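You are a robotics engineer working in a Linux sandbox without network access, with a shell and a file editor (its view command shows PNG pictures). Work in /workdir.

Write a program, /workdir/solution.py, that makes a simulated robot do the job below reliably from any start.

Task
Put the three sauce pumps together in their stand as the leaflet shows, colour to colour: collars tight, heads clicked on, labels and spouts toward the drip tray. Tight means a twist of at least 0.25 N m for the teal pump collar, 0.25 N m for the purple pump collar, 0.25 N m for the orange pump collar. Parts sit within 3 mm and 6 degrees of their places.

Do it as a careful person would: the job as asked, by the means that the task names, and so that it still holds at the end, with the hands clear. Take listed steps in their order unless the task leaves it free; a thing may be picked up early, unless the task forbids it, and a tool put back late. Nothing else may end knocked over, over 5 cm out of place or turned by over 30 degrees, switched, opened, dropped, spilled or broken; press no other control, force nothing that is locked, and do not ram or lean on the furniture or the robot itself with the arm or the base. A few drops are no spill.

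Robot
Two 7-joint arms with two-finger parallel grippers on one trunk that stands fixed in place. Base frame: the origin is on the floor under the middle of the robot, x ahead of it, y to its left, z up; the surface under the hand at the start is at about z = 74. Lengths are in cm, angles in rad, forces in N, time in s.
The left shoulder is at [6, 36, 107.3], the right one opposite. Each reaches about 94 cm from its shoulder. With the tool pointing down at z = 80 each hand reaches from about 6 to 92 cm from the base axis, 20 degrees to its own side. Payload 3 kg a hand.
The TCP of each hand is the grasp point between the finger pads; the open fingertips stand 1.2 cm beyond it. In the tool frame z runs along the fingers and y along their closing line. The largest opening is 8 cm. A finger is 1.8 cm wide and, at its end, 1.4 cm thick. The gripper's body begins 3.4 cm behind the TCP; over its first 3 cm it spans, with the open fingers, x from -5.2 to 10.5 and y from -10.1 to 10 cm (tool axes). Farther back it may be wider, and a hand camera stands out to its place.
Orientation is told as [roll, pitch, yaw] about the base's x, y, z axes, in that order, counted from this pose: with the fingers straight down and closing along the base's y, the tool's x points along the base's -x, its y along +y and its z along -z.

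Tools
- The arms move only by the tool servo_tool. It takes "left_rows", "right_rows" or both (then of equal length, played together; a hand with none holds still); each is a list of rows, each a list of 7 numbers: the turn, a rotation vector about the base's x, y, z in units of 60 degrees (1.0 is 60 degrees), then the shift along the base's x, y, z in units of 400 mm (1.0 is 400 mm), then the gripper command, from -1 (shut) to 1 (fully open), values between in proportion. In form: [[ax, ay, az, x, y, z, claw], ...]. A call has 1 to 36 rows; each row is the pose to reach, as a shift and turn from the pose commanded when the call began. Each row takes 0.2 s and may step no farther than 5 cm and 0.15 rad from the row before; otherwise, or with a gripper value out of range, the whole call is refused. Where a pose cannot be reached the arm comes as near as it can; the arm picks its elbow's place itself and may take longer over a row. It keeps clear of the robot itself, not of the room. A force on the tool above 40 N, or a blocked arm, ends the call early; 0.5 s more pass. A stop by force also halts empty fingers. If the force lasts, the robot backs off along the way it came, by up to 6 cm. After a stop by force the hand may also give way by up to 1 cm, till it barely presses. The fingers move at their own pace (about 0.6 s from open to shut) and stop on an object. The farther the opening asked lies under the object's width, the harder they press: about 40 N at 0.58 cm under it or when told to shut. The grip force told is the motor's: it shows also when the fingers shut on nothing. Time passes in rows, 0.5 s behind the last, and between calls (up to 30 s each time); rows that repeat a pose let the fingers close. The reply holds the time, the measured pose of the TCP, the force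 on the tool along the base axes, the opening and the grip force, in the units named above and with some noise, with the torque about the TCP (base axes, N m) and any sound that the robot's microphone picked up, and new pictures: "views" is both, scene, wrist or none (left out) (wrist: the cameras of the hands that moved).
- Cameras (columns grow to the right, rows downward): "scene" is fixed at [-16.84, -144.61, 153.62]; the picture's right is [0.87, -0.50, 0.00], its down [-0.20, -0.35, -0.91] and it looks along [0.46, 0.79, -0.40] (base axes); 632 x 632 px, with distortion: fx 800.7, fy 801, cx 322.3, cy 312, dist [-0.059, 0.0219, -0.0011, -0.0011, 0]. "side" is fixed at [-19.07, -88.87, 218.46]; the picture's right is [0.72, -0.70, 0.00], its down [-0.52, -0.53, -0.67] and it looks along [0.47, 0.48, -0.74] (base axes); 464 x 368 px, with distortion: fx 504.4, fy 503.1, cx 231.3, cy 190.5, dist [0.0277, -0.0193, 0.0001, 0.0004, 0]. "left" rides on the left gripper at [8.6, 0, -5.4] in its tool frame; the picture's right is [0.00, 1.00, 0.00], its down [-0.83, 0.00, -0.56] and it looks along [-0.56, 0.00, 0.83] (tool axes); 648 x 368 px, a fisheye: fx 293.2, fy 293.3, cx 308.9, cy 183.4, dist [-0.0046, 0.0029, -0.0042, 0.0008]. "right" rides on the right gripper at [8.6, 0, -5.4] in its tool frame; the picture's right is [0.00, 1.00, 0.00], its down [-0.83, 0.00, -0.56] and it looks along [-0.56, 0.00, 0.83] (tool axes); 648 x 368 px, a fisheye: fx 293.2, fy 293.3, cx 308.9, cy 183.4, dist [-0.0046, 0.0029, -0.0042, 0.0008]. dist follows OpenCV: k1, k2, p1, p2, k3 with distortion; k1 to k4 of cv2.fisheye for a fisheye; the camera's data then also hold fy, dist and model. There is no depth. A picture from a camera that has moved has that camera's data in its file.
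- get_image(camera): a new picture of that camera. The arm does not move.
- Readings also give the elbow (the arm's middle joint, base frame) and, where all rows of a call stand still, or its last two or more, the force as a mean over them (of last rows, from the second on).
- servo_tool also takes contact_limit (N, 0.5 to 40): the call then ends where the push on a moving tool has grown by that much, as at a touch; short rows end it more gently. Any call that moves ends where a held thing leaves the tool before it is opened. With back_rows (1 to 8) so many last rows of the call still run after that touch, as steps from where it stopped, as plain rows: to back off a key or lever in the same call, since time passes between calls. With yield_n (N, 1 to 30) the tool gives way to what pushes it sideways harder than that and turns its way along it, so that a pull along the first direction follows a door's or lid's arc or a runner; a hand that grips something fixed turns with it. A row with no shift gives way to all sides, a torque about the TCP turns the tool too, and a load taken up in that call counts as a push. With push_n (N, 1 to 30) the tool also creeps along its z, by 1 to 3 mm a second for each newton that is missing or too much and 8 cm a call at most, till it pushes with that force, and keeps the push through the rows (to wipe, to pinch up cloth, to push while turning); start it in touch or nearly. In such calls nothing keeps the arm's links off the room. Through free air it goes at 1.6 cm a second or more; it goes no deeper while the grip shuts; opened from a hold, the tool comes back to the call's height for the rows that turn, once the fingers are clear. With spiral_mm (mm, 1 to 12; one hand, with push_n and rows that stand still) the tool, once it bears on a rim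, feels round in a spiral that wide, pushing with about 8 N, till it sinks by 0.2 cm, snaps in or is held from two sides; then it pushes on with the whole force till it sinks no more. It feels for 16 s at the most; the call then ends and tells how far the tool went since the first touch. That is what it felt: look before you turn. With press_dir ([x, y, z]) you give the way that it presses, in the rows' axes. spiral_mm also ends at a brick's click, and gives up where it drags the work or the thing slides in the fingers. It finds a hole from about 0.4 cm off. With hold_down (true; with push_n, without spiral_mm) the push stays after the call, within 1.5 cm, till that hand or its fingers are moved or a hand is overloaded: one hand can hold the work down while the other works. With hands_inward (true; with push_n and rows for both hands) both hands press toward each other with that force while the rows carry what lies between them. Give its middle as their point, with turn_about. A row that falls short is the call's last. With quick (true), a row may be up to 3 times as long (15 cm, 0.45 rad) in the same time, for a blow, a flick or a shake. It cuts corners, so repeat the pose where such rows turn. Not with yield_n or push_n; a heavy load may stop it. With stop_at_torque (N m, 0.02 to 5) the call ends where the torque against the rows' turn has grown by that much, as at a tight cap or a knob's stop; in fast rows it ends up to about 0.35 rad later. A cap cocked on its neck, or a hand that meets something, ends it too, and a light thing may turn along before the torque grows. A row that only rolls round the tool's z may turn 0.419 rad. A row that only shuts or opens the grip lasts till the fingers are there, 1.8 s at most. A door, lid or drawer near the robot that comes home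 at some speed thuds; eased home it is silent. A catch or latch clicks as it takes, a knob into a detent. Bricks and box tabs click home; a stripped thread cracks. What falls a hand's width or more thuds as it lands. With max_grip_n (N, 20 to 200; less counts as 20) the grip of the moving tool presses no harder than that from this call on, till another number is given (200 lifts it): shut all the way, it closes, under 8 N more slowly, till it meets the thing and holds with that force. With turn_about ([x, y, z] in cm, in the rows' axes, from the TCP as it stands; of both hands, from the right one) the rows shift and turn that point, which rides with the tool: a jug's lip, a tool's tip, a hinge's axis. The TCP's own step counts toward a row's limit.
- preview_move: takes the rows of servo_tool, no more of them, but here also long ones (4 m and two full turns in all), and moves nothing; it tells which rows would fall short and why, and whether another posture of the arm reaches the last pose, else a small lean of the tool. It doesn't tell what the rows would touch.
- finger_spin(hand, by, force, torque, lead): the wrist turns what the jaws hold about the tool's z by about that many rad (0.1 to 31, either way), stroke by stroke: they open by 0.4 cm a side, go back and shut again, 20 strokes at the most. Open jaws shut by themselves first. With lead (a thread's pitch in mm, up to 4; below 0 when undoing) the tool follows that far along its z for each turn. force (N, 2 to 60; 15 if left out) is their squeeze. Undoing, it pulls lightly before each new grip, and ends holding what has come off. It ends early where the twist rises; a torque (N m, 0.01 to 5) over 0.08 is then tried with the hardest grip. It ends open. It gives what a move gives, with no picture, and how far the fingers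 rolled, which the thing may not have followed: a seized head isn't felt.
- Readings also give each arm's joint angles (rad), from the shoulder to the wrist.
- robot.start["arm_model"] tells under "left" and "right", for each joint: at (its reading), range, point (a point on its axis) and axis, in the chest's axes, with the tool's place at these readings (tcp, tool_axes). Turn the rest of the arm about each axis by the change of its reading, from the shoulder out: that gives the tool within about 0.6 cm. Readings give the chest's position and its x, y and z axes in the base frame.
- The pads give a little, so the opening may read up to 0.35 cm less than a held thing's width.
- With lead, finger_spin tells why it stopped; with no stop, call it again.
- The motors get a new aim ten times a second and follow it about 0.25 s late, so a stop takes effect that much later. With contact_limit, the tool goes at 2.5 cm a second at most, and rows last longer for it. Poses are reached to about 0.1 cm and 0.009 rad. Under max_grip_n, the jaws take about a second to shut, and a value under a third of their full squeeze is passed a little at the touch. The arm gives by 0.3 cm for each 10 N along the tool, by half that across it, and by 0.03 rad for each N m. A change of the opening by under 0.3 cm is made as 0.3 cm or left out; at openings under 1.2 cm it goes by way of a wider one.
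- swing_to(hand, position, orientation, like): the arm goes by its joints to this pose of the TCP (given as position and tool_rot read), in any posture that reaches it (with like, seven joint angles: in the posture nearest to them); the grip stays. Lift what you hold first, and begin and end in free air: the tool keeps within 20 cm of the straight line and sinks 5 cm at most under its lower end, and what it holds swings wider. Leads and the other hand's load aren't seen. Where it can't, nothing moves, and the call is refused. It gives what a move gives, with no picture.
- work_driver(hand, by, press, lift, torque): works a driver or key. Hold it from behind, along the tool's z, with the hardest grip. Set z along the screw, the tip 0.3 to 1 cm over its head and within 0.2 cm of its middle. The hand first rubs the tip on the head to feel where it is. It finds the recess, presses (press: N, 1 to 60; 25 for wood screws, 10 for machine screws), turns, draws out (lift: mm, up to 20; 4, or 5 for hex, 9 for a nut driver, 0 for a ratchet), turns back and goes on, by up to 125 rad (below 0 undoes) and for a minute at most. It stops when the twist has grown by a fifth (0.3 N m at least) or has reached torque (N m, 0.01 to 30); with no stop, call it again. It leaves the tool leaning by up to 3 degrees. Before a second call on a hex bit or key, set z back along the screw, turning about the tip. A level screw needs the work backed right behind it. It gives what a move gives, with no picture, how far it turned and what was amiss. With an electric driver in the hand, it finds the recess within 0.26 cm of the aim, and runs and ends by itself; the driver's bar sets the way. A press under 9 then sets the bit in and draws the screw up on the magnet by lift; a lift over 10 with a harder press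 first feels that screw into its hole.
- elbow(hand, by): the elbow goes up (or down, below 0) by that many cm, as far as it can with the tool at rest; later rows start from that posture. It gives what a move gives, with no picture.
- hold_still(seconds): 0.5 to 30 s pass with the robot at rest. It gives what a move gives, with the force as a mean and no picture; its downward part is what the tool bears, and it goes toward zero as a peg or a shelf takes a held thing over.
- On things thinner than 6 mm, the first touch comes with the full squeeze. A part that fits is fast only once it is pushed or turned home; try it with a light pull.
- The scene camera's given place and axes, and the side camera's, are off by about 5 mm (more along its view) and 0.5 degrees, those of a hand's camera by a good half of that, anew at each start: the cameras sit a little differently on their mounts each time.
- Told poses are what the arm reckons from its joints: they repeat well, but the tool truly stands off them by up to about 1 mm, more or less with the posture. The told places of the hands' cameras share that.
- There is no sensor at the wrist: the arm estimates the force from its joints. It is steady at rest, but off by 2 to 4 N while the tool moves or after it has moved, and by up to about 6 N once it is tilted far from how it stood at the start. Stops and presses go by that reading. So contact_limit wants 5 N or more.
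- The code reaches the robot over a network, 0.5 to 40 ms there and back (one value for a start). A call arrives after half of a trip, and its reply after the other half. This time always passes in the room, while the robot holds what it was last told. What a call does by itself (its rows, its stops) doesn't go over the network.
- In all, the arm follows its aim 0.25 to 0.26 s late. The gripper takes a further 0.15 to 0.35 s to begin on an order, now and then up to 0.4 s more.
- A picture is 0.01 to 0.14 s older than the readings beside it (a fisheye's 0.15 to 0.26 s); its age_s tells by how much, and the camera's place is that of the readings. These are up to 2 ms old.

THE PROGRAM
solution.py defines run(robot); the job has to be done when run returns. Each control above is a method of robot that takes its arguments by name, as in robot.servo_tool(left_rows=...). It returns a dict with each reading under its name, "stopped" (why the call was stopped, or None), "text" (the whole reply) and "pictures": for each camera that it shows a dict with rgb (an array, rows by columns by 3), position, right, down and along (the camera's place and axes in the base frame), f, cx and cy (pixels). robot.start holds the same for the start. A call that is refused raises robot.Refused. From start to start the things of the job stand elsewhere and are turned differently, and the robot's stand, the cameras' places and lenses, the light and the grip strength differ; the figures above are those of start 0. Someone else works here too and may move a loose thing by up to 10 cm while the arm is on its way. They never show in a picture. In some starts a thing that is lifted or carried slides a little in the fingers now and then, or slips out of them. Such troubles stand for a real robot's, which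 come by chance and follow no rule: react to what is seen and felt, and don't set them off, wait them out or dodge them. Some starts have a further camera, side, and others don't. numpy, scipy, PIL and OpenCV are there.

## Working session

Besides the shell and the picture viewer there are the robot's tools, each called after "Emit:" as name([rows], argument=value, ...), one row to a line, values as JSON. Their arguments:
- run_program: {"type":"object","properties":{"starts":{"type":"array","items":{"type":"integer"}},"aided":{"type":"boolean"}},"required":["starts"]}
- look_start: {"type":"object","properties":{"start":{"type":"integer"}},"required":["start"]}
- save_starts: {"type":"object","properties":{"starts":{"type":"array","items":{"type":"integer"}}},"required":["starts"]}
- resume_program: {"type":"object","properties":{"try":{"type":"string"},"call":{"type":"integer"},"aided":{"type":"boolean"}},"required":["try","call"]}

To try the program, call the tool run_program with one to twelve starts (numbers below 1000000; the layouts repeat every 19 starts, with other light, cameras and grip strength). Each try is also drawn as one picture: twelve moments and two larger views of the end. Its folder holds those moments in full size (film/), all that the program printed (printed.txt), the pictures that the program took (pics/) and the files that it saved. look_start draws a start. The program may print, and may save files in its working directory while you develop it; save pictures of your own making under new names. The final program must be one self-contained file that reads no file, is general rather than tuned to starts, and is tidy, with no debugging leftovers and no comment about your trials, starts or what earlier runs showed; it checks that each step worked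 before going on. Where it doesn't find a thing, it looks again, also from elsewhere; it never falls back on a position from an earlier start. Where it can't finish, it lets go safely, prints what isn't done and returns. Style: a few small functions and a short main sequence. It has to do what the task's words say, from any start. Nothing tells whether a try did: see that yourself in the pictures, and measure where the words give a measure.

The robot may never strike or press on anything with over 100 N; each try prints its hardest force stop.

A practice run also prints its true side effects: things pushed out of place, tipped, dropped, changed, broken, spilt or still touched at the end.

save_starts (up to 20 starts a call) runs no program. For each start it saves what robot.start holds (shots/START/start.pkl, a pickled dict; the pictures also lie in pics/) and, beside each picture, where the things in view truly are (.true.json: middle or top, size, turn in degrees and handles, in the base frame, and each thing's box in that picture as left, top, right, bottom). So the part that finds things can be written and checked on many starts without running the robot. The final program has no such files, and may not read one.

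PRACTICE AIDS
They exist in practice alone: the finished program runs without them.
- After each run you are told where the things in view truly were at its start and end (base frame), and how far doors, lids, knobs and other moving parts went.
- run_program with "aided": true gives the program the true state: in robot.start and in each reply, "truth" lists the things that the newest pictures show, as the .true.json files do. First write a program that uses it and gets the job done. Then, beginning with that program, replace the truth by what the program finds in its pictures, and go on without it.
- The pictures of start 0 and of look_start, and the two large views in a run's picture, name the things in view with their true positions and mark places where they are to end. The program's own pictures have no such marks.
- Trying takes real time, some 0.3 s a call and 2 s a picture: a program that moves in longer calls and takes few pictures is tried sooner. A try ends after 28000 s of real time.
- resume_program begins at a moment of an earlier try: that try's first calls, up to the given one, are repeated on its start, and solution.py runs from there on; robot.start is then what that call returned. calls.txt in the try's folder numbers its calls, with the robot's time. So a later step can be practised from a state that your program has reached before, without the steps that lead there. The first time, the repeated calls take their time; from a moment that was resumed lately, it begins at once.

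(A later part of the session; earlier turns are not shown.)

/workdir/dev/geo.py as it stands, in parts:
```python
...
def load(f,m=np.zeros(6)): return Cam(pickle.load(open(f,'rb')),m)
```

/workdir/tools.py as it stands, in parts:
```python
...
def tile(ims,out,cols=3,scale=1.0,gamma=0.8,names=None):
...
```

```bash
cd /workdir; cat src/b_vision.py; cat src/c_search.py
```

```text
# ---------------------------------------------------------------- pictures

class View:
    """One picture of a hand's fisheye camera."""

    def __init__(self, picture, arm):
        self.arm, self.tool = arm, arm.pose.copy()
        u, _, vt = np.linalg.svd(np.array([picture['right'], picture['down'], picture['along']], float).T)
        self.told = shift(*picture['position'])
        self.told[:3, :3] = u @ vt
        self.focal = np.array([picture['f'], picture['fy']])
        self.middle = np.array([picture['cx'], picture['cy']])
        self.lens = np.r_[picture['dist'][::-1], 1.0]
        self.rgb = np.asarray(picture['rgb'])
        self.channels = {}
        self.free = self.free_part(arm.width)

    @property
    def pose(self):
        return self.told @ self.arm.mount

    def project(self, points):
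        pose = self.pose
        local = (points - pose[:3, 3]) @ pose[:3, :3]
        radius = np.hypot(local[..., 0], local[..., 1]) + 1e-9
        angle = np.minimum(np.arctan2(radius, local[..., 2]), 1.6)
        return local[..., :2] * (angle * np.polyval(self.lens, angle ** 2) / radius)[..., None] * self.focal + self.middle

    def free_part(self, width):
        """1 where the picture shows the room, 0 on the hand itself and outside the lens's circle."""
        free = np.zeros(self.rgb.shape[:2], np.uint8)
        cv2.circle(free, tuple(int(v) for v in self.middle), int(1.07 * self.focal[0]), 1, -1)
        palm = [np.r_[box([-2.2, 2.2], [y, y + 2], [-3.4]), box([-3, 3], [y, y + 2], [-6])] for y in range(-10, 10, 2)]
        for piece in fingers(width) + palm:
            cv2.fillConvexPoly(free, cv2.convexHull(self.project(carry(self.tool, piece)).astype(np.int32)), 0)
        return cv2.erode(free, np.ones((9, 9), np.uint8), borderValue=0).astype(np.float32)

    def tints(self, blur):
        """Warmth and greenness, freed of the camera's colour cast by way of the wooden table."""
        red, green, blue = cv2.split(np.log(cv2.GaussianBlur(self.rgb.astype(np.float32), (0, 0), blur) + 5))
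        warm, greenish = red - blue, green - .6 * red - .4 * blue
        wood = (self.free > 0) & (warm > .25) & (warm < .7) & (abs(greenish) < .1)
        if wood.sum() < 2000:
            return warm, greenish - .02
        return warm - np.median(warm[wood]) + .44, greenish - np.median(greenish[wood])

    def channel(self, name):
        """How much each pixel looks like the named stuff, from 0 to 1."""
        if name not in self.channels:
            warm, green = self.tints(1.5 if name == 'glass' else .8)
            grey = np.log(cv2.GaussianBlur(self.rgb.mean(2, dtype=np.float32), (0, 0), .6) + 10)
            if name == 'glass':
                label = np.maximum((-green - .03) / .03, (warm - .65) / .1)
                value = np.maximum((green - .005) / .04, cv2.dilate(label, np.ones((3, 3))))
            elif name == 'rim':
                ridges = cv2.morphologyEx(grey, cv2.MORPH_TOPHAT, cv2.getStructuringElement(cv2.MORPH_ELLIPSE, (7, 7)))
                value = np.tanh(cv2.GaussianBlur(ridges, (0, 0), 1) / .12)
            else:
                value = {'teal': np.minimum((green - .02) / .25, (-warm - 1.1 * green + .05) / .15),
                         'purple': (-green - .04) / .26, 'orange': (warm - .5) / .45, 'pale': (.42 - warm) / .4,
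                         'grey': (grey - 2.5) / 3.1}[name]
            self.channels[name] = np.clip(value, 0, 1).astype(np.float32)
        return self.channels[name]

    def sample(self, name, points):
        """The channel's values at these points, and which of them are in sight."""
        pixels = self.project(points).astype(np.float32).reshape(-1, points.shape[-2], 2)
        values, seen = (cv2.remap(image, pixels, None, cv2.INTER_LINEAR).reshape(points.shape[:-1])
                        for image in (self.channel(name), self.free))
        return values, seen > .99


def outline(pieces, pose, view, spacing=5.0):
    """Points on the pieces' common outline as the camera sees it, and the outward step of one pixel at each."""
    eye = view.pose[:3, 3]
    rays = [carry(pose, piece) - eye for piece in pieces]
    ahead = unit(unit(np.concatenate(rays)).mean(0))
    right = unit(np.cross(ahead, [.36, .48, .8]))
    plane = np.array([right, np.cross(ahead, right)]).T
    hulls = []
    for ray in rays:
        flat = ray @ plane / np.maximum(ray @ ahead, 1e-3)[:, None]
        corners = ray[cv2.convexHull(flat.astype(np.float32), returnPoints=False)[:, 0]]
        following = np.roll(corners, -1, 0)
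        hulls.append((corners, following, unit(np.cross(following, corners))))
    points, normals = [], []
    for k, (corners, following, outward) in enumerate(hulls):
        ends = np.r_[0, np.cumsum(np.linalg.norm(unit(following) - unit(corners), axis=1))] * view.focal[0]
        where = np.interp(np.arange(spacing / 2, ends[-1], spacing), ends, np.arange(len(ends)))
        side = where.astype(int)
        ray = corners[side] + (where - side)[:, None] * (following - corners)[side]
        shows = np.ones(len(ray), bool)
        for other in hulls[:k] + hulls[k + 1:]:
            shows &= ((unit(ray) + outward[side] * 1.5 / view.focal[0]) @ other[2].T).max(1) > 0
        points.append(ray[shows])
        normals.append(outward[side][shows])
    points, normals = np.concatenate(points), np.concatenate(normals)
    return points + eye, normals * np.linalg.norm(points, axis=1, keepdims=True) / view.focal[0]


def edges(looks, pose, view, reach):
    """Outline points, their normals per pixel, how far out the picture's edge lies, and how clear it is."""
    found = []
    steps = np.arange(-reach - 2, reach + 3.0)
    for name, pieces in looks:
        points, normals = outline(pieces, pose, view)
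        if not len(points):
            continue
        values, seen = view.sample(name, points[:, None] + steps[:, None] * normals[:, None])
        fall = values[:, :-2] - values[:, 2:]
        fall = {'rim': values[:, 1:-1] - values.min(1, keepdims=True), 'grey': np.minimum(abs(fall) * 6, 1.5),
                'glass': fall * 2.5}.get(name, fall * 1.7)
        fall = fall * (seen[:, :-2] & seen[:, 2:])
        best = (fall * np.exp(-(steps[1:-1] / (reach + 1)) ** 2))[:, 1:-1].argmax(1) + 1
        before, peak, after = (fall[np.arange(len(best)), best + k] for k in (-1, 0, 1))
        fine = np.clip((after - before) / (2 * np.maximum(2 * peak - before - after, 1e-3)), -1, 1)
        keep = seen[:, reach:reach + 5].all(1)
        found.append(np.c_[points, normals / (normals ** 2).sum(1, keepdims=True), steps[best + 1] + fine,
                           np.clip(peak, 0, 1)][keep])
    found = np.concatenate(found or [np.zeros((0, 8))])
    return found[:, :3], found[:, 3:6], found[:, 6], found[:, 7]


def levers(frame, points, normals):
    """How many pixels the outline moves outward for each part of a nudge of that frame."""
    axes = frame[:3, :3]
    return np.c_[normals @ axes, np.cross(points - frame[:3, 3], normals) @ axes]


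def robust_step(slopes, misses, weights, known, doubt, scale):
    """Least squares with a prior, in which edges that lie far off count little."""
    step = np.zeros(slopes.shape[1])
    for k in range(3):
        weighted = slopes.T * weights / (1 + ((misses - slopes @ step) / (scale * (2 if k == 0 else 1))) ** 2)
        step = np.linalg.solve(weighted @ slopes + np.diag(doubt ** -2), weighted @ misses + known / doubt ** 2)
    return step


def fit(looks, pose, views, doubt, reaches=(8, 8, 5, 3, 2, 2)):
    """The pose near the given one whose outline lies best on the pictures' edges."""
    first = pose
    for reach in reaches:
        points, normals, misses, weights = map(np.concatenate, zip(*(edges(looks, pose, v, reach) for v in views)))
        slopes = np.c_[levers(pose, points, normals), np.ones(len(points))]
        step = robust_step(slopes, misses, weights ** 2 / 4, np.r_[offset(pose, first), 0], np.r_[doubt, .25], reach / 2.5)
        pose = nudged(pose, step)
    return pose


def support(looks, pose, views):
    """The share of the outline in sight that lies on a clear edge."""
    _, _, misses, weights = map(np.concatenate, zip(*(edges(looks, pose, view, 3) for view in views)))
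    return float((np.minimum(weights * 2, 1) * np.exp(-(misses / 2) ** 4)).sum() / (len(misses) + 5))


def calibrate(stand, arm, views):
    """Fit the camera's seat on its mount, together with the stand's place as this arm reckons it."""
    pose, doubt = stand.pose, np.r_[spread([3, 3, .05], [.1, .1, 5]), spread(.5, .6), .25]
    for reach in (12, 12, 8, 5, 3, 2, 2, 2):
        rows = []
        for view in views:
            points, normals, misses, weights = edges(stand.looks(rough=reach > 3), pose, view, reach)
            rows.append(np.c_[levers(pose, points, normals), -levers(view.pose, points, normals), np.ones(len(points)),
                              misses, weights ** 2 / 4])
        rows = np.concatenate(rows)
        known = np.r_[offset(pose, stand.pose), offset(arm.mount, np.eye(4)), 0]
        step = robust_step(rows[:, :-2], rows[:, -2], rows[:, -1], known, doubt, reach / 2.5)
        pose, arm.mount = nudged(pose, step[:6]), nudged(arm.mount, step[6:12])
    return pose


# ---------------------------------------------------------------- searching

class Volume:
    """How much each cell of a box of space looks like one stuff, over all the pictures that show it."""

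    def __init__(self, views, name, low, high, step):
        self.low, self.step = np.asarray(low, float), step
        axes = [np.arange(a, b, step) for a, b in zip(low, high)]
        self.points = np.stack(np.meshgrid(*axes, indexing='ij'), -1)
        total, count = 0.0, 0.0
        for view in views:
            values, seen = view.sample(name, self.points.reshape(len(axes[0]), -1, 3))
            total, count = total + values * seen, count + seen
        self.cells = (total / (np.maximum(count, min(2, len(views))) + .3)).reshape(self.points.shape[:3])

    def erase(self, thing, margin):
        near = np.linalg.norm(self.points - thing.pose[:3, 3], axis=-1) < 16
        near[near] = thing.solid.distance(carry(inverse(thing.pose), self.points[near])) < margin
        self.cells[near] = 0

    def match(self, probes, weights, turns, size, count):
        """For the likeliest places of the probes' middle: the best score, and the pose that has it."""
        blurred = ndimage.gaussian_filter(self.cells, size / self.step, mode='nearest')
        places = np.array(np.unravel_index(np.argsort(-blurred, axis=None)[:count], blurred.shape)).T
        middle = probes[weights > 0].mean(0)
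        pad = int(np.linalg.norm(probes - middle, axis=1).max() / self.step) + 2
        cells = np.pad(self.cells, pad)
        strides = np.array(cells.strides) // cells.itemsize
        origins = (places + pad) @ strides
        scores = np.array([cells.ravel()[origins[:, None] + np.rint(carry(t, probes - middle) / self.step).astype(int) @ strides]
                           @ weights for t in turns])
        best = np.argsort(-scores, axis=None)[:3000]
        return [shift(*self.low + places[p] * self.step) @ turns[t] @ shift(*-middle)
                for t, p in zip(*np.unravel_index(best, scores.shape))]


def probes_of(solid, step, skin):
    """Points inside a shape, which count for it, and points in a shell around it, which count against it."""
    points = solid.lattice(step, 2 * skin)
    distance = solid.distance(points)
    inside, around = points[distance < 0], points[(distance > skin) & (distance < 2 * skin)]
    inside, around = (p[np.random.default_rng(0).permutation(len(p))[:120]] for p in (inside, around))
    return np.r_[inside, around], np.r_[np.full(len(inside), 1 / len(inside)), np.full(len(around), -.7 / len(around))]


def tipped(tilts, rolls):
    """Turns that tip a thing over each way by each tilt, rolled about its own axis."""
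    return [turn('zyz', a, t, r) for t in tilts for a in range(0, 360, 12 if t > 45 else 40) for r in rolls]


RIM_PROBES = np.r_[box([-2.3, 2.3], np.arange(-10, 10.1, 1), [1.55]), box(np.arange(-2, 2.1, .5), [-11, 11], [1.55])]
SEARCH = {  # cell size, probes with their weights, upright headings, other turns, blur and number of the places tried
    'tray': (.3, (RIM_PROBES, np.full(len(RIM_PROBES), 1 / len(RIM_PROBES))), range(0, 180, 2),
             [turn('zxy', a, *t) for a in range(0, 180, 2) for t in ((-6, 0), (6, 0), (0, -14), (0, 14))], 3, 9000),
    'bottle': (.7, probes_of(SOLIDS['bottle'], .7, .7), range(0, 90, 10), tipped((5, 30, 65, 90), (0, 45)), 2, 1500),
    'collar': (.4, probes_of(SOLIDS['collar'], .35, .5), [0], tipped((5, 30, 60, 90), [0]), .8, 500),
    'head': (.35, probes_of(SOLIDS['head'], .25, .5), range(0, 360, 6), tipped((90,), (90, 270)) + tipped((10, 170), (0, 180)), 1, 900),
    'tube': (.35, probes_of(Solid(BOSS), .2, .4), [0], tipped((5, 45, 90), [0]), .5, 600)}


def distinct(poses, solid, count):
    """The first few poses that differ from one another in the space they fill."""
    chosen, marks = [], solid.corners[::5]
    for pose in poses:
        if all(solid.distance(carry(inverse(other) @ pose, marks)).max() > .7 for other in chosen):
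            chosen.append(pose)
            if len(chosen) == count:
                break
    return chosen


def search(thing, views, low, high, others):
    """The pose in that box of space that the pictures support best, and that support."""
    step, (probes, weights), headings, other_turns, size, places = SEARCH[thing.kind]
    looks = thing.looks()
    volume = Volume(views, looks[0][0], low, high, step)
    for other in others:
        volume.erase(other, .6)
    found = []
    for pose in distinct(volume.match(probes, weights, [turn('z', a) for a in headings], size, places), thing.solid, 4):
        for floor in (TABLE + 11.2,) if thing.kind == 'tube' else (TABLE, TABLE + BOARD):
            fitted = fit(looks, shift(0, 0, floor - pose[2, 3]) @ pose, views, spread([1, 1, .01], [.1, .1, 20]))
            found.append((support(looks, fitted, views) + .05, fitted))
    for pose in distinct(volume.match(probes, weights, other_turns, size, places), thing.solid, 8):
        fitted = fit(looks, pose, views, spread(1, 20), (12, 8, 8, 5, 3, 2, 2))
        found.append((support(looks, fitted, views), fitted))
    return sorted(found, key=lambda pair: -pair[0])
```

```bash
cd /workdir; cat dev/off.py; cat dev/t3.py; cat dev/base.py; cat dev/ex8.py; cat tools.py
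```

```text
import pickle,sys,time,glob
for f in sorted(glob.glob('/workdir/src/[abc]_*.py')): exec(compile(open(f).read(),f,'exec'))
sys.path.insert(0,'/workdir'); from tools import tile
np.set_printoptions(precision=2,suppress=True,linewidth=220)
class FakeArm:
    def __init__(s): s.mount=np.eye(4)
def mkview(p,arm):
    arm.pose=shift(*p['p']); arm.pose[:3,:3]=p['R']; arm.width=p['width']
    v=View(p,arm); v.tag=p.get('tag'); return v
def survey(s):
    P=pickle.load(open(f'/workdir/data/survey{s}.pkl','rb'))
    arms={'left':FakeArm(),'right':FakeArm()}
    T={}
    for p in P:
        for t in p['truth']: T[t['name']]=t
    return [mkview(p,arms[p['hand']]) for p in P],arms,T
NAMES={'bottle':'{} tasting bottle','collar':'{} pump collar','head':'{} pump head','tube':'{} pump tube','tray':'steel drip tray','stand':'pump stand'}
MID={'bottle':[0,0,5.4],'collar':[0,0,1],'head':[-2.35,0,1.3],'tube':[0,0,-2.4],'tray':[0,0,.8],'stand':[0,0,1.5]}
def true_pose(T,kind,colour=None):
    t=T[NAMES[kind].format(colour)]
    return shift(*t['centre'])@turn('z',t['yaw']+90)@shift(*-np.array(MID[kind])), t['tilt']
def draw(v,items,base=None,scale=2):
    im=v.rgb if base is None else cv2.cvtColor((v.channel(base)*255).astype(np.uint8),cv2.COLOR_GRAY2RGB)
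    im=cv2.resize(im,None,fx=scale,fy=scale,interpolation=cv2.INTER_CUBIC)
    for looks,pose in items:
        P,N,d,w=edges(looks,pose,v,3)
        for uv,dd,ww in zip(v.project(P),d,w):
            cv2.circle(im,tuple(((uv+.5)*scale-.5).round().astype(int)),1,(0,255,0) if abs(dd)<1.5 and ww>.25 else (255,0,0),-1)
    return im
exec(open('/workdir/dev/off.py').read())
kinds=sys.argv[1].split(','); starts=eval(sys.argv[2]) if len(sys.argv)>2 else range(19)
for s in starts:
    V,arms,T=survey(s); S,_=true_pose(T,'stand')
    st=Thing('stand',pose=S)
    e=[offset(S,calibrate(st,arms[n],vs)) for n,vs in (('right',V[4:8]),('left',V[8:12]))]
    o=S[:3,3]; t=time.time(); out=[]
    for kind in kinds:
        if kind in('tray','bottle'): vs=V[12:17]; lo,hi=o+[-28,5,0],o+[20,54,13.5 if kind=='bottle' else 4.5]
        else: vs=V[0:5]; lo,hi=o+[-20,-50,0],o+[16,-10,6 if kind!='tube' else 15]
        others=[st]
        for c in (COLOURS if kind!='tray' else [None]):
            th=Thing(kind,c); r=search(th,vs,lo,hi,others)
            sc,p=r[0]
            if kind=='bottle':
                th.pose=p; others.append(th)
                c=min(COLOURS,key=lambda c:np.linalg.norm(carry(p,MID[kind])-T[NAMES[kind].format(c)]['centre']))
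            tp,tl=true_pose(T,kind,c)
            d=carry(p,MID[kind])-carry(tp,MID[kind]); per={'bottle':90,'tray':180,'head':360}.get(kind)
            dy=((heading(p)-heading(tp)+per/2)%per-per/2) if per else 0
            if np.linalg.norm(d)>.3 or abs(tilt(p)-tl)>4 or abs(dy)>3 or sc<.5 or len(sys.argv)>3: out.append(f"{kind[0]}{(c or ' ')[0]} {sc:.2f}/{next((a for a,b in r if th.solid.distance(carry(inverse(p)@b,th.solid.corners)).max()>.6),0):.2f} {d} y{dy:.1f} t{tilt(p):.0f}/{tl}"+(' !!!' if np.linalg.norm(d)>.35 or abs(tilt(p)-tl)>5 else ''))
    print(s,' | '.join(out),round(time.time()-t,1))
import numpy as np, cv2, pickle, time
from scipy.spatial.transform import Rotation as Rot
DOWN = np.diag([-1.0, 1.0, -1.0])
CAM_AT = np.array([8.6, 0, -5.4])
def rot(v): return Rot.from_rotvec(v).as_matrix()
def rotz(a): return rot([0,0,a])
def tool(yaw=0.0, pitch=0.0, roll=0.0):
    """yaw deg about z; pitch>0 points the fingers forward (away from the camera side)"""
    return rot([0,0,np.radians(yaw)]) @ rot([0,-np.radians(pitch),0]) @ rot([np.radians(roll),0,0]) @ DOWN
class Hand:
    def __init__(s, robot, name):
        s.robot, s.name = robot, name
        s.side = 1 if name=='left' else -1
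        s.claw = 1.0
        s.take(robot.start)
    def take(s, r):
        s.last = r
        s.p = np.array(r[s.name+'_position'], float)
        s.R = Rot.from_euler('xyz', r[s.name+'_tool_rot']).as_matrix() @ DOWN
        s.width = r[s.name+'_gripper_width']
        s.force = np.array(r[s.name+'_ft_force'])
        s.moment = np.array(r[s.name+'_moment'])
        s.q = np.array(r[s.name+'_joint angles'])
        s.notes=[l for l in r['text'].split('\n') if not l.startswith(('time','left_','right_','chest')) and 'joints allow' not in l and 'stops so far' not in l]
        if s.notes: print('   NOTE',[n[:250] for n in s.notes])
        return r
    def show(s,tag=''):
        print(f"{tag} t={s.last['time']} p={s.p} rot={s.last[s.name+'_tool_rot']} F={s.force} M={s.moment} w={s.width} g={s.last[s.name+'_grip_force']} stop={str(s.last['stopped'])[:16]}")
    def split(s,p,R):
        z=-R[:,2]; ax=np.cross([0,0,1],z); n=np.linalg.norm(ax)
        swing=ax/max(n,1e-9)*np.arctan2(n,z[2])
        M=rot(-swing)@R@DOWN; yaw=np.arctan2(M[1,0],M[0,0])
        mid=np.arctan2(p[1]-36*s.side,p[0]-6)-s.side*np.pi/4
        return swing,(yaw-mid+np.pi)%(2*np.pi)-np.pi+mid
    def rows(s, p, R, step, turn):
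        d = np.asarray(p,float)-s.p
        (s0,y0),(s1,y1)=s.split(s.p,s.R),s.split(p,R)
        n = max(1,int(np.ceil(max(np.linalg.norm(d)/step, (abs(y1-y0)+np.linalg.norm(s1-s0))/turn))))
        out=[]
        for k in range(1,n+1):
            t=k/n; Q=rot(s0+t*(s1-s0))@rotz(y0+t*(y1-y0))@DOWN
            out.append([*(Rot.from_matrix(Q@s.R.T).as_rotvec()/np.radians(60)),*(d*t/40),s.claw])
        return out
    def servo(s,rows,**kw):
        return s.take(s.robot.servo_tool(**{s.name+'_rows':rows}, views='none', **kw))
    def move(s, p=None, R=None, step=4.5, turn=0.14, rest=0, **kw):
        p = s.p if p is None else np.array(p,float); R = s.R if R is None else R
        for _ in range(4):
            rows = s.rows(p,R,step,turn); rows+=rows[-1:]*rest
            n=len(rows)
            r = s.servo(rows[:36] if n<=36 and abs(np.linalg.norm(rows[-1][:3]))<2.9 else rows[:20],**kw)
            if r['stopped'] or (np.linalg.norm(s.p-p)<1 and np.trace(R.T@s.R)>2.99) or kw: break
        pass
        return r
    def grip(s, w, n=1, **kw):
        s.claw = float(np.clip(w/4-1,-1,1))
        return s.servo([[0,0,0,0,0,0,s.claw]]*n, **kw)
    def pic(s, tag=None, cam=None):
        cam=cam or s.name
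        r = s.robot.get_image(camera=cam)
        pic = dict(r['pictures'][cam]); pic['p']=s.p.copy(); pic['R']=s.R.copy(); pic['width']=s.width; pic['truth']=r.get('truth'); pic['hand']=s.name
        if tag: pickle.dump(pic,open(f'{tag}.pkl','wb'))
        return pic
    def look(s, target, dist, yaw, pitch, off=0.0, tag=None):
        R = tool(yaw,pitch)
        a=np.radians(34.2+off)
        along = R @ np.array([-np.sin(a),0,np.cos(a)])
        s.move(np.array(target)-along*dist-R@CAM_AT, R, rest=2)
        if tag: return s.pic(tag)
def run(robot):
    t0=time.time()
    L,H = Hand(robot,'left'),Hand(robot,'right')
    truth={t['name']:t for t in robot.start['truth']}
    pb=truth['grey parts board']['centre']
    S=np.array(truth['pump stand']['centre']) if 'pump stand' in truth else np.array([67,-4,75.5])
    S[2]=74
    out=[]
    def shot(h,cam,yaw,pitch,tag):
        R=tool(yaw,pitch); p=S+np.array(cam)-R@CAM_AT
        h.move(p,R,rest=2)
        pic=h.pic(); pic['tag']=tag; pic['q']=h.q; pic['t']=h.last['time']; out.append(pic)
        if np.abs(h.p-p).max()>0.3 or tag=="L8": print(tag,np.round(h.p-p,2),h.last["time"],round(time.time()-t0,1))
    L.move([45,45,105])
    for k,(cam,yaw,pitch) in enumerate([((-13,-30,25),0,-10),((-2,-47,25),75,-5),((0,-30,28),0,-25),((-2,-15,26),-75,-8),
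                                        ((-17,-2,19),0,10),((-6,8,24),-70,-12),((-3,-12,23),80,-5),((7,-8,25),150,-15)]):
        shot(H,cam,yaw,pitch,f'R{k}')
    H.move([45,-50,105],tool())
    for k,(cam,yaw,pitch) in enumerate([((-17,2,19),0,10),((-6,-8,24),70,-12),((-3,12,23),-80,-5),((7,8,25),-150,-15),
                                        ((15,33,28),-180,-10),((4,52,27),-90,0),((-20,31,30),0,-15),((-7,31,27),0,-5),((3,13,28),85,-3)]):
        shot(L,cam,yaw,pitch,f'L{k}')
    pickle.dump(out,open('survey.pkl','wb'))
import cv2, sys, numpy as np
def crop(path, box, scale, out, gamma=1.0):
    im=cv2.imread(path)
    x0,y0,x1,y1=box
    c=im[y0:y1,x0:x1]
    c=cv2.resize(c,None,fx=scale,fy=scale,interpolation=cv2.INTER_CUBIC)
    if gamma!=1: c=(255*(c/255.)**gamma).astype(np.uint8)
    cv2.imwrite(out,c)
if __name__=='__main__':
    a=sys.argv
    crop(a[1],[int(v) for v in a[2:6]],float(a[6]),a[7],float(a[8]) if len(a)>8 else 1)
def sheet(files, out, cols=2, scale=1.0, gamma=0.75, flip=False, box=None):
    import pickle,os
    ims=[]
    for f in files:
        im = pickle.load(open(f,'rb'))['rgb'][...,::-1] if f.endswith('pkl') else cv2.imread(f)
        if box: im=im[box[1]:box[3],box[0]:box[2]]
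        if flip: im=im[::-1,::-1]
        im=cv2.resize(np.ascontiguousarray(im),None,fx=scale,fy=scale,interpolation=cv2.INTER_CUBIC)
        im=(255*(im/255.)**gamma).astype(np.uint8)
        cv2.putText(im,os.path.basename(f)[:-4],(5,18),0,0.6,(0,255,255),2); ims.append(im)
    while len(ims)%cols: ims.append(ims[0]*0)
    cv2.imwrite(out,np.vstack([np.hstack(ims[i:i+cols]) for i in range(0,len(ims),cols)]))
def tile(ims,out,cols=3,scale=1.0,gamma=0.8,names=None):
    o=[]
    for k,im in enumerate(ims):
        im=np.ascontiguousarray(im[...,::-1]) if im.ndim==3 else cv2.cvtColor(im,cv2.COLOR_GRAY2BGR)
        if scale!=1: im=cv2.resize(im,None,fx=scale,fy=scale,interpolation=cv2.INTER_CUBIC if scale>1 else cv2.INTER_AREA)
        im=(255*(im/255.)**gamma).astype(np.uint8)
        if names: cv2.putText(im,str(names[k]),(5,16),0,0.5,(0,255,255),1)
        o.append(im)
    h=max(i.shape[0] for i in o); w=max(i.shape[1] for i in o)
    o=[np.pad(i,((0,h-i.shape[0]+2),(0,w-i.shape[1]+2),(0,0))) for i in o]
    while len(o)%cols: o.append(o[0]*0)
    cv2.imwrite(out,np.vstack([np.hstack(o[i:i+cols]) for i in range(0,len(o),cols)]))
```

View /workdir/start0/pics/000_scene.png

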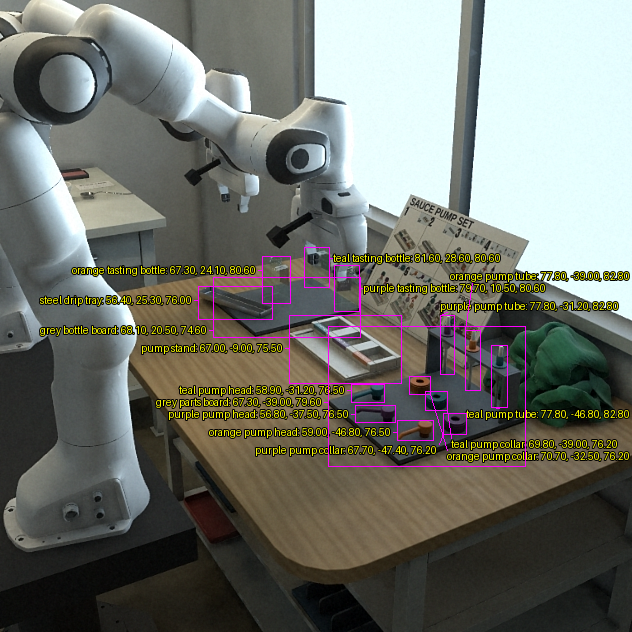

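```bash
cd /workdir; ls shots/0 shots/0/pics; python -c "
import pickle,sys
sys.path.insert(0,'.')
from tools import tile
ims=[];names=[]
for s in (0,3,6,7):
    d=pickle.load(open(f'shots/{s}/start.pkl','rb'))
    for c in ('left','right'):
        ims.append(d['pictures'][c]['rgb']); names.append(f'{s} {c}')
tile(ims,'tmp/a.png',cols=2,names=names)
for s in range(19):
    d=pickle.load(open(f'shots/{s}/start.pkl','rb'))
    print(s,list(d['pictures']),d['left_position'],d['right_position'],d['left_tool_rot'],d['right_tool_rot'])
"
```

```text
shots/0:
pics
start.pkl

shots/0/pics:
000_left.json
000_left.png
000_left.true.json
000_right.json
000_right.png
000_right.true.json
000_scene.json
000_scene.png
000_scene.true.json
000_side.json
000_side.png
000_side.true.json
0 ['scene', 'right', 'left', 'side'] [53.26, 16.12, 104.4] [49.87, -30.71, 104.9] [0.0, 0.0, 0.0] [0.0, 0.0, 0.002]
1 ['scene', 'right', 'left', 'side'] [57.92, 30.44, 109.44] [61.18, -19.16, 106.29] [0.0, 0.0, 0.0] [0.004, 0.002, 0.0]
2 ['scene', 'right', 'left', 'side'] [65.8, 21.05, 105.5] [61.69, -23.26, 103.39] [0.0, 0.0, 0.002] [0.0, 0.0, 0.002]
3 ['scene', 'right', 'left', 'side'] [59.42, 17.31, 102.69] [54.07, -32.16, 103.81] [0.001, 0.0, 0.002] [0.0, -0.002, 0.004]
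4 ['scene', 'right', 'left', 'side'] [60.74, 14.81, 101.18] [56.05, -24.54, 108.97] [0.0, 0.0, 0.0] [0.0, 0.0, 0.002]
5 ['scene', 'right', 'left', 'side'] [48.65, 18.34, 108.53] [55.28, -32.75, 107.14] [0.0, 0.0, 0.0] [0.0, 0.0, 0.002]
6 ['scene', 'right', 'left', 'side'] [66.9, 13.73, 101.63] [54.78, -38.95, 108.9] [0.0, 0.0, 0.0] [0.0, 0.0, 0.0]
7 ['scene', 'right', 'left', 'side'] [40.63, 5.86, 111.06] [47.89, -31.3, 106.99] [0.0, 0.0, 0.0] [0.0, 0.0, 0.0]
8 ['scene', 'right', 'left', 'side'] [49.15, 15.22, 105.38] [52.13, -20.22, 104.44] [0.0, 0.0, 0.0] [0.0, -0.002, 0.0]
9 ['scene', 'right', 'left', 'side'] [56.11, 24.53, 105.18] [47.2, -21.66, 105.46] [0.0, 0.0, 0.002] [0.0, 0.002, 0.002]
10 ['scene', 'right', 'left', 'side'] [64.53, 18.71, 104.37] [46.62, -25.66, 105.42] [0.0, 0.0, 0.0] [0.0, 0.0, 0.0]
11 ['scene', 'right', 'left', 'side'] [68.68, 11.67, 106.96] [57.82, -34.38, 110.65] [0.0, -0.002, 0.002] [0.0, 0.0, 0.002]
12 ['scene', 'right', 'left', 'side'] [64.13, 24.82, 104.97] [58.1, -32.26, 110.46] [0.0, 0.0, 0.0] [0.0, 0.0, -0.001]
13 ['scene', 'right', 'left', 'side'] [57.43, 19.45, 100.75] [61.15, -23.76, 101.26] [0.0, 0.0, 0.0] [0.0, 0.0, 0.002]
14 ['scene', 'right', 'left', 'side'] [47.96, 7.34, 103.81] [51.08, -41.34, 110.38] [0.0, 0.0, 0.0] [0.0, 0.0, 0.0]
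15 ['scene', 'right', 'left', 'side'] [59.21, 24.66, 108.46] [59.32, -22.36, 108.34] [0.0, 0.0, 0.002] [0.002, 0.0, 0.0]
16 ['scene', 'right', 'left', 'side'] [50.81, 16.36, 104.31] [47.5, -23.29, 101.9] [0.0, -0.002, 0.0] [0.0, 0.002, 0.0]
17 ['scene', 'right', 'left', 'side'] [59.37, 23.38, 107.92] [49.88, -16.27, 100.42] [0.0, 0.0, 0.0] [0.0, 0.0, 0.0]
18 ['scene', 'right', 'left', 'side'] [48.11, 18.38, 110.96] [49.8, -20.61, 107.89] [0.002, -0.002, -0.004] [0.0, 0.0, 0.002]
```

View /workdir/tmp/a.png

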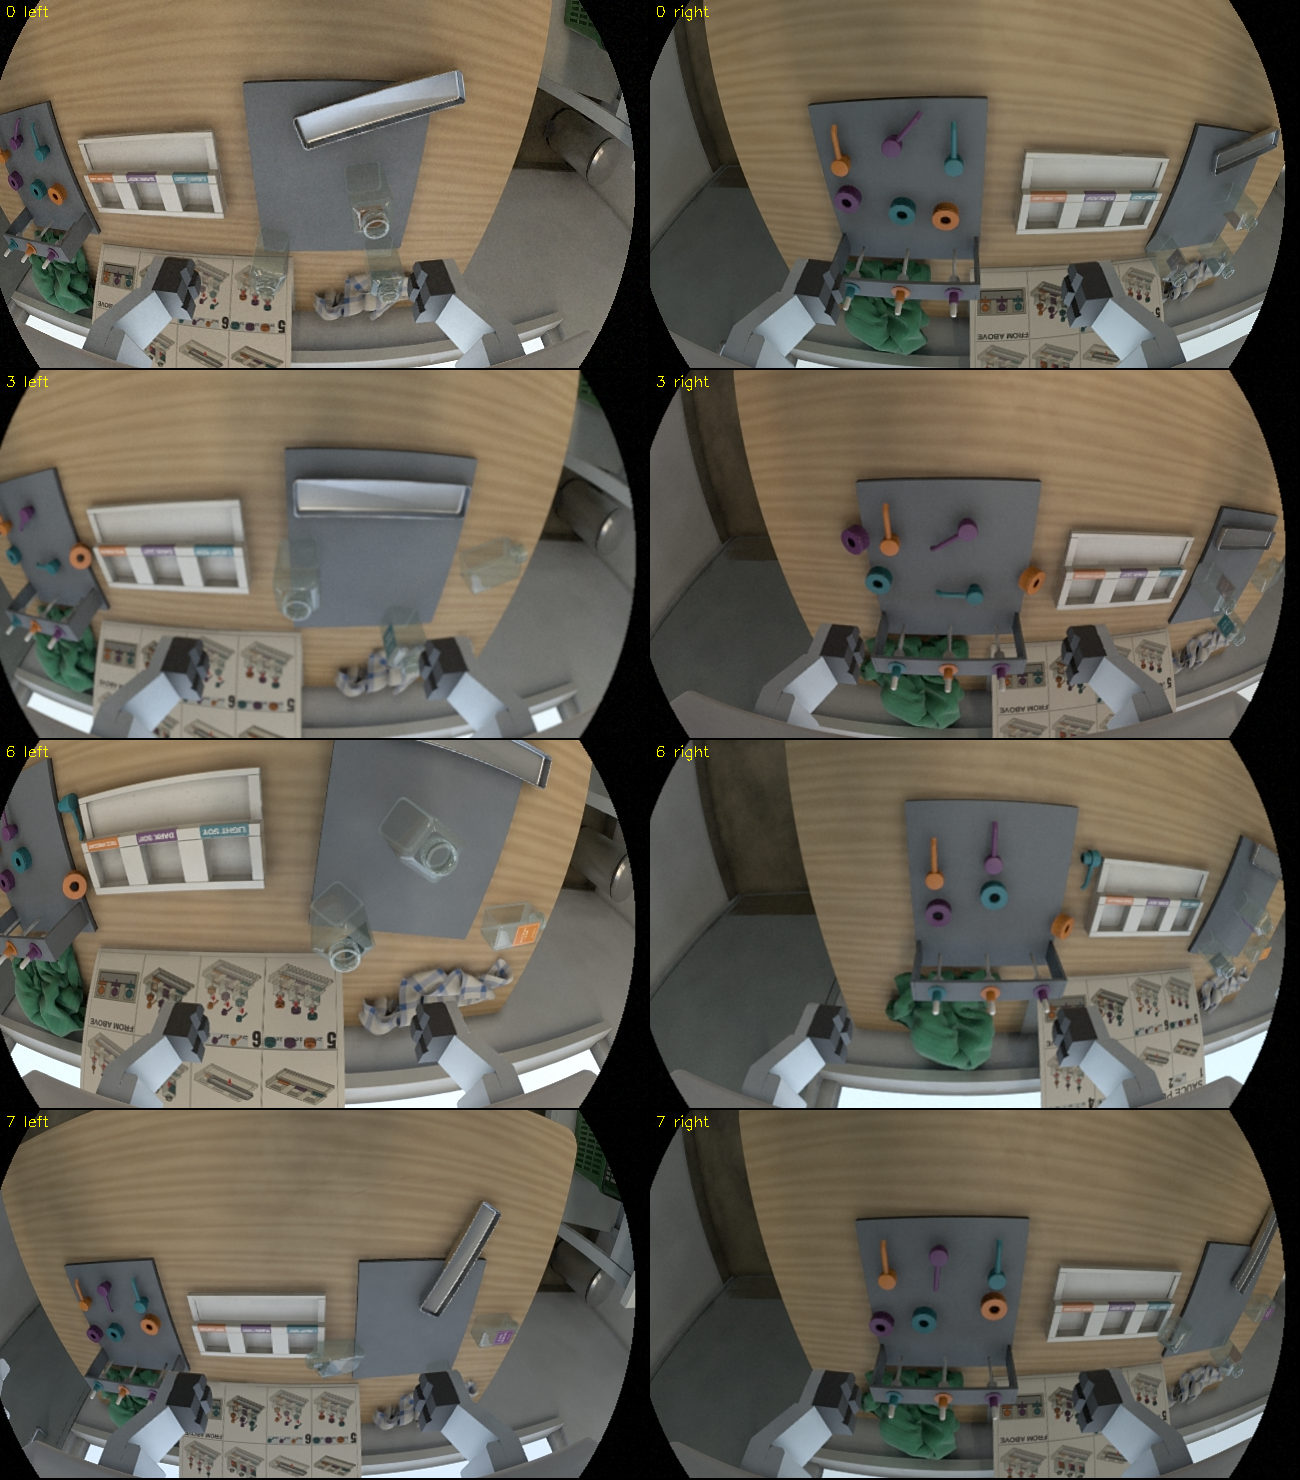

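```bash
cd /workdir; python - <<'E'
import pickle,numpy as np
d=pickle.load(open('shots/0/start.pkl','rb'))
for j in d['arm_model']['left']['joints'] if 'joints' in d['arm_model']['left'] else [d['arm_model']['left']]: print(j)
print([k for k in d])
exec(open('dev/off.py').read())
for s in range(19):
    P=pickle.load(open(f'/workdir/data/survey{s}.pkl','rb'))
    T={}
    for p in P:
        for t in p['truth']: T[t['name']]=t
    pickle.dump(T,open(f'data/truth{s}.pkl','wb'))
    S=np.array(T['pump stand']['centre'])
    f=lambda n:'%5.1f,%5.1f,%3.1f y%4.0f'%(*(np.array(T[n]['centre'])-[S[0],S[1],74]),T[n]['yaw'])+(' T%d'%T[n]['tilt'] if T[n]['tilt']>2 else '')
    print(s,S[:2],'tray',f('steel drip tray'),'|',' | '.join(f(c+' tasting bottle') for c in COLOURS))
print(T['grey parts board'],T['grey bottle board'])
E
```

```text
{'at': [0.26651, -0.07418, 0.13055, 2.22896, 0.01187, 0.98611, 0.39043], 'range': [[-2.86234, 2.86234], [-1.72788, 1.72788], [-2.86234, 2.86234], [0.10472, 3.03687], [-2.86234, 2.86234], [-0.57596, 3.12414], [-3.64774, 2.07694]], 'point': [[6.0, 36.0, 0.0], [6.0, 36.0, 0.0], [3.74, 36.62, 31.51], [11.33, 33.43, 32.12], [45.12, 19.43, 17.81], [45.12, 19.43, 17.81], [53.26, 16.08, 7.11]], 'axis': [[0.0, 0.0, -1.0], [0.2633, 0.9647, 0.0], [0.0716, -0.0195, -0.9972], [0.3863, 0.9223, 0.0097], [-0.7713, 0.3172, 0.5517], [0.3802, 0.9249, -0.0002], [0.0, 0.0003, 1.0]], 'slides': [False, False, False, False, False, False, False], 'tcp': [53.26, 16.08, -2.89], 'tool_axes': [[-1.0, -0.0003, 0.0], [-0.0003, 1.0, -0.0003], [0.0, -0.0003, -1.0]]}
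['stopped', 'text', 'time', 'left_position', 'left_tool_rot', 'left_ft_force', 'left_moment', 'left_gripper_width', 'left_grip_force', 'left_joint angles', 'left_elbow', 'right_position', 'right_tool_rot', 'right_ft_force', 'right_moment', 'right_gripper_width', 'right_grip_force', 'right_joint angles', 'right_elbow', 'chest position', 'chest axes', 'pictures', 'arm_model']
0 [67. -9.] tray -10.6, 34.3,2.0 y 111 |   0.3, 33.1,6.6 y 100 |  12.7, 19.5,6.6 y 163 |  14.6, 37.6,6.6 y  94
1 [67.  6.] tray -13.6, 23.5,2.0 y  -5 |   0.5, 37.7,6.6 y  67 |  10.0, 29.9,6.6 y -90 |  12.6, 37.9,6.6 y-117
2 [67.  6.] tray -14.8, 29.5,1.9 y -63 T9 |  13.0, 32.6,6.6 y-169 |   2.6, 28.5,6.6 y-154 |  12.6, 23.6,6.6 y 101
3 [72. -4.] tray  -7.7, 30.3,2.0 y -89 |   1.6, 49.6,2.6 y-158 T90 |   1.0, 19.8,6.6 y-174 |  13.4, 35.7,6.6 y -12
4 [67.  1.] tray -14.7, 25.6,1.9 y 100 T15 |   0.1, 41.7,6.6 y  35 |  12.7, 39.2,6.6 y -90 |   2.9, 22.2,6.6 y 144
5 [67. -4.] tray  -8.8, 34.5,2.0 y  88 |   9.0, 21.2,6.6 y 174 |  -1.2, 22.8,6.6 y-163 |  12.2, 33.3,6.6 y 157
6 [67. -4.] tray -11.8, 36.5,2.0 y -97 |  12.2, 49.5,2.6 y   8 T90 |  -0.7, 28.7,6.6 y  59 |  10.0, 21.2,6.6 y 137
7 [67. -4.] tray -14.2, 35.5,2.0 y -23 T6 |  13.5, 38.9,6.6 y-163 |   1.3, 50.0,2.6 y   3 T90 |   4.7, 14.2,5.1 y  90 T62
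8 [67.  6.] tray -13.3, 28.0,2.0 y  75 |   1.9, 39.4,6.6 y  77 |  10.4, 20.5,6.6 y 174 |   2.1, 20.8,6.6 y-171
9 [67.  6.] tray -11.5, 28.9,2.0 y-117 |   9.9, 38.6,6.6 y-179 |   0.2, 40.3,6.6 y  81 |   5.3, 26.4,6.6 y-116
10 [72.  1.] tray  -8.3, 34.5,2.0 y -83 |  -0.7, 39.8,6.6 y-170 |   7.4, 24.0,6.6 y   2 |   8.5, 41.2,6.6 y-102
11 [72. -4.] tray -14.0, 29.7,2.0 y  88 |  13.9, 29.0,6.6 y  84 |  -5.1, 18.6,6.6 y -22 |   3.8, 31.0,6.6 y -92
12 [67.  1.] tray -13.4, 29.3,2.0 y  -6 |  -2.7, 40.4,6.6 y-170 |   9.8, 29.3,6.6 y -52 |   7.5, 40.7,6.6 y  78
13 [67.  1.] tray -14.1, 32.2,2.0 y  63 |   3.8, 34.7,6.6 y  58 |   0.9, 17.3,6.6 y -87 |  12.4, 32.4,6.6 y  58
14 [67. -9.] tray -13.2, 27.9,2.0 y-146 |  13.9, 38.7,6.6 y -96 |  12.1, 21.0,6.6 y-122 |   2.2, 37.6,6.6 y-105
15 [67.  6.] tray -12.2, 31.5,2.0 y 103 |   4.1, 40.9,6.6 y-135 |   9.5, 21.5,6.6 y-162 |   1.8, 31.4,6.6 y 120
16 [67.  6.] tray -13.2, 26.3,2.0 y-107 |   6.1, 41.2,6.6 y  12 |   3.7, 31.2,6.6 y  91 |  13.5, 31.5,6.6 y 160
17 [67.  6.] tray  -5.9, 33.0,2.0 y  82 |  14.2, 26.7,6.6 y-114 |   2.0, 25.5,6.6 y-142 |  12.6, 36.0,6.6 y-123
18 [67.  6.] tray  -9.6, 32.6,2.0 y  86 |  12.3, 36.6,6.6 y 177 |  -1.9, 20.2,6.6 y-117 |  12.4, 27.3,6.6 y 146
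{'name': 'grey parts board', 'centre': [67.3, -24.0, 79.6], 'size': [24.0, 29.0, 11.2], 'yaw': -90.0, 'tilt': 0, 'foot_top_z': [74.0, 85.2]} {'name': 'grey bottle board', 'centre': [68.0, 34.8, 74.6], 'size': [24.0, 29.0, 1.2], 'yaw': -91.0, 'tilt': 0, 'foot_top_z': [74.0, 75.2]}
```

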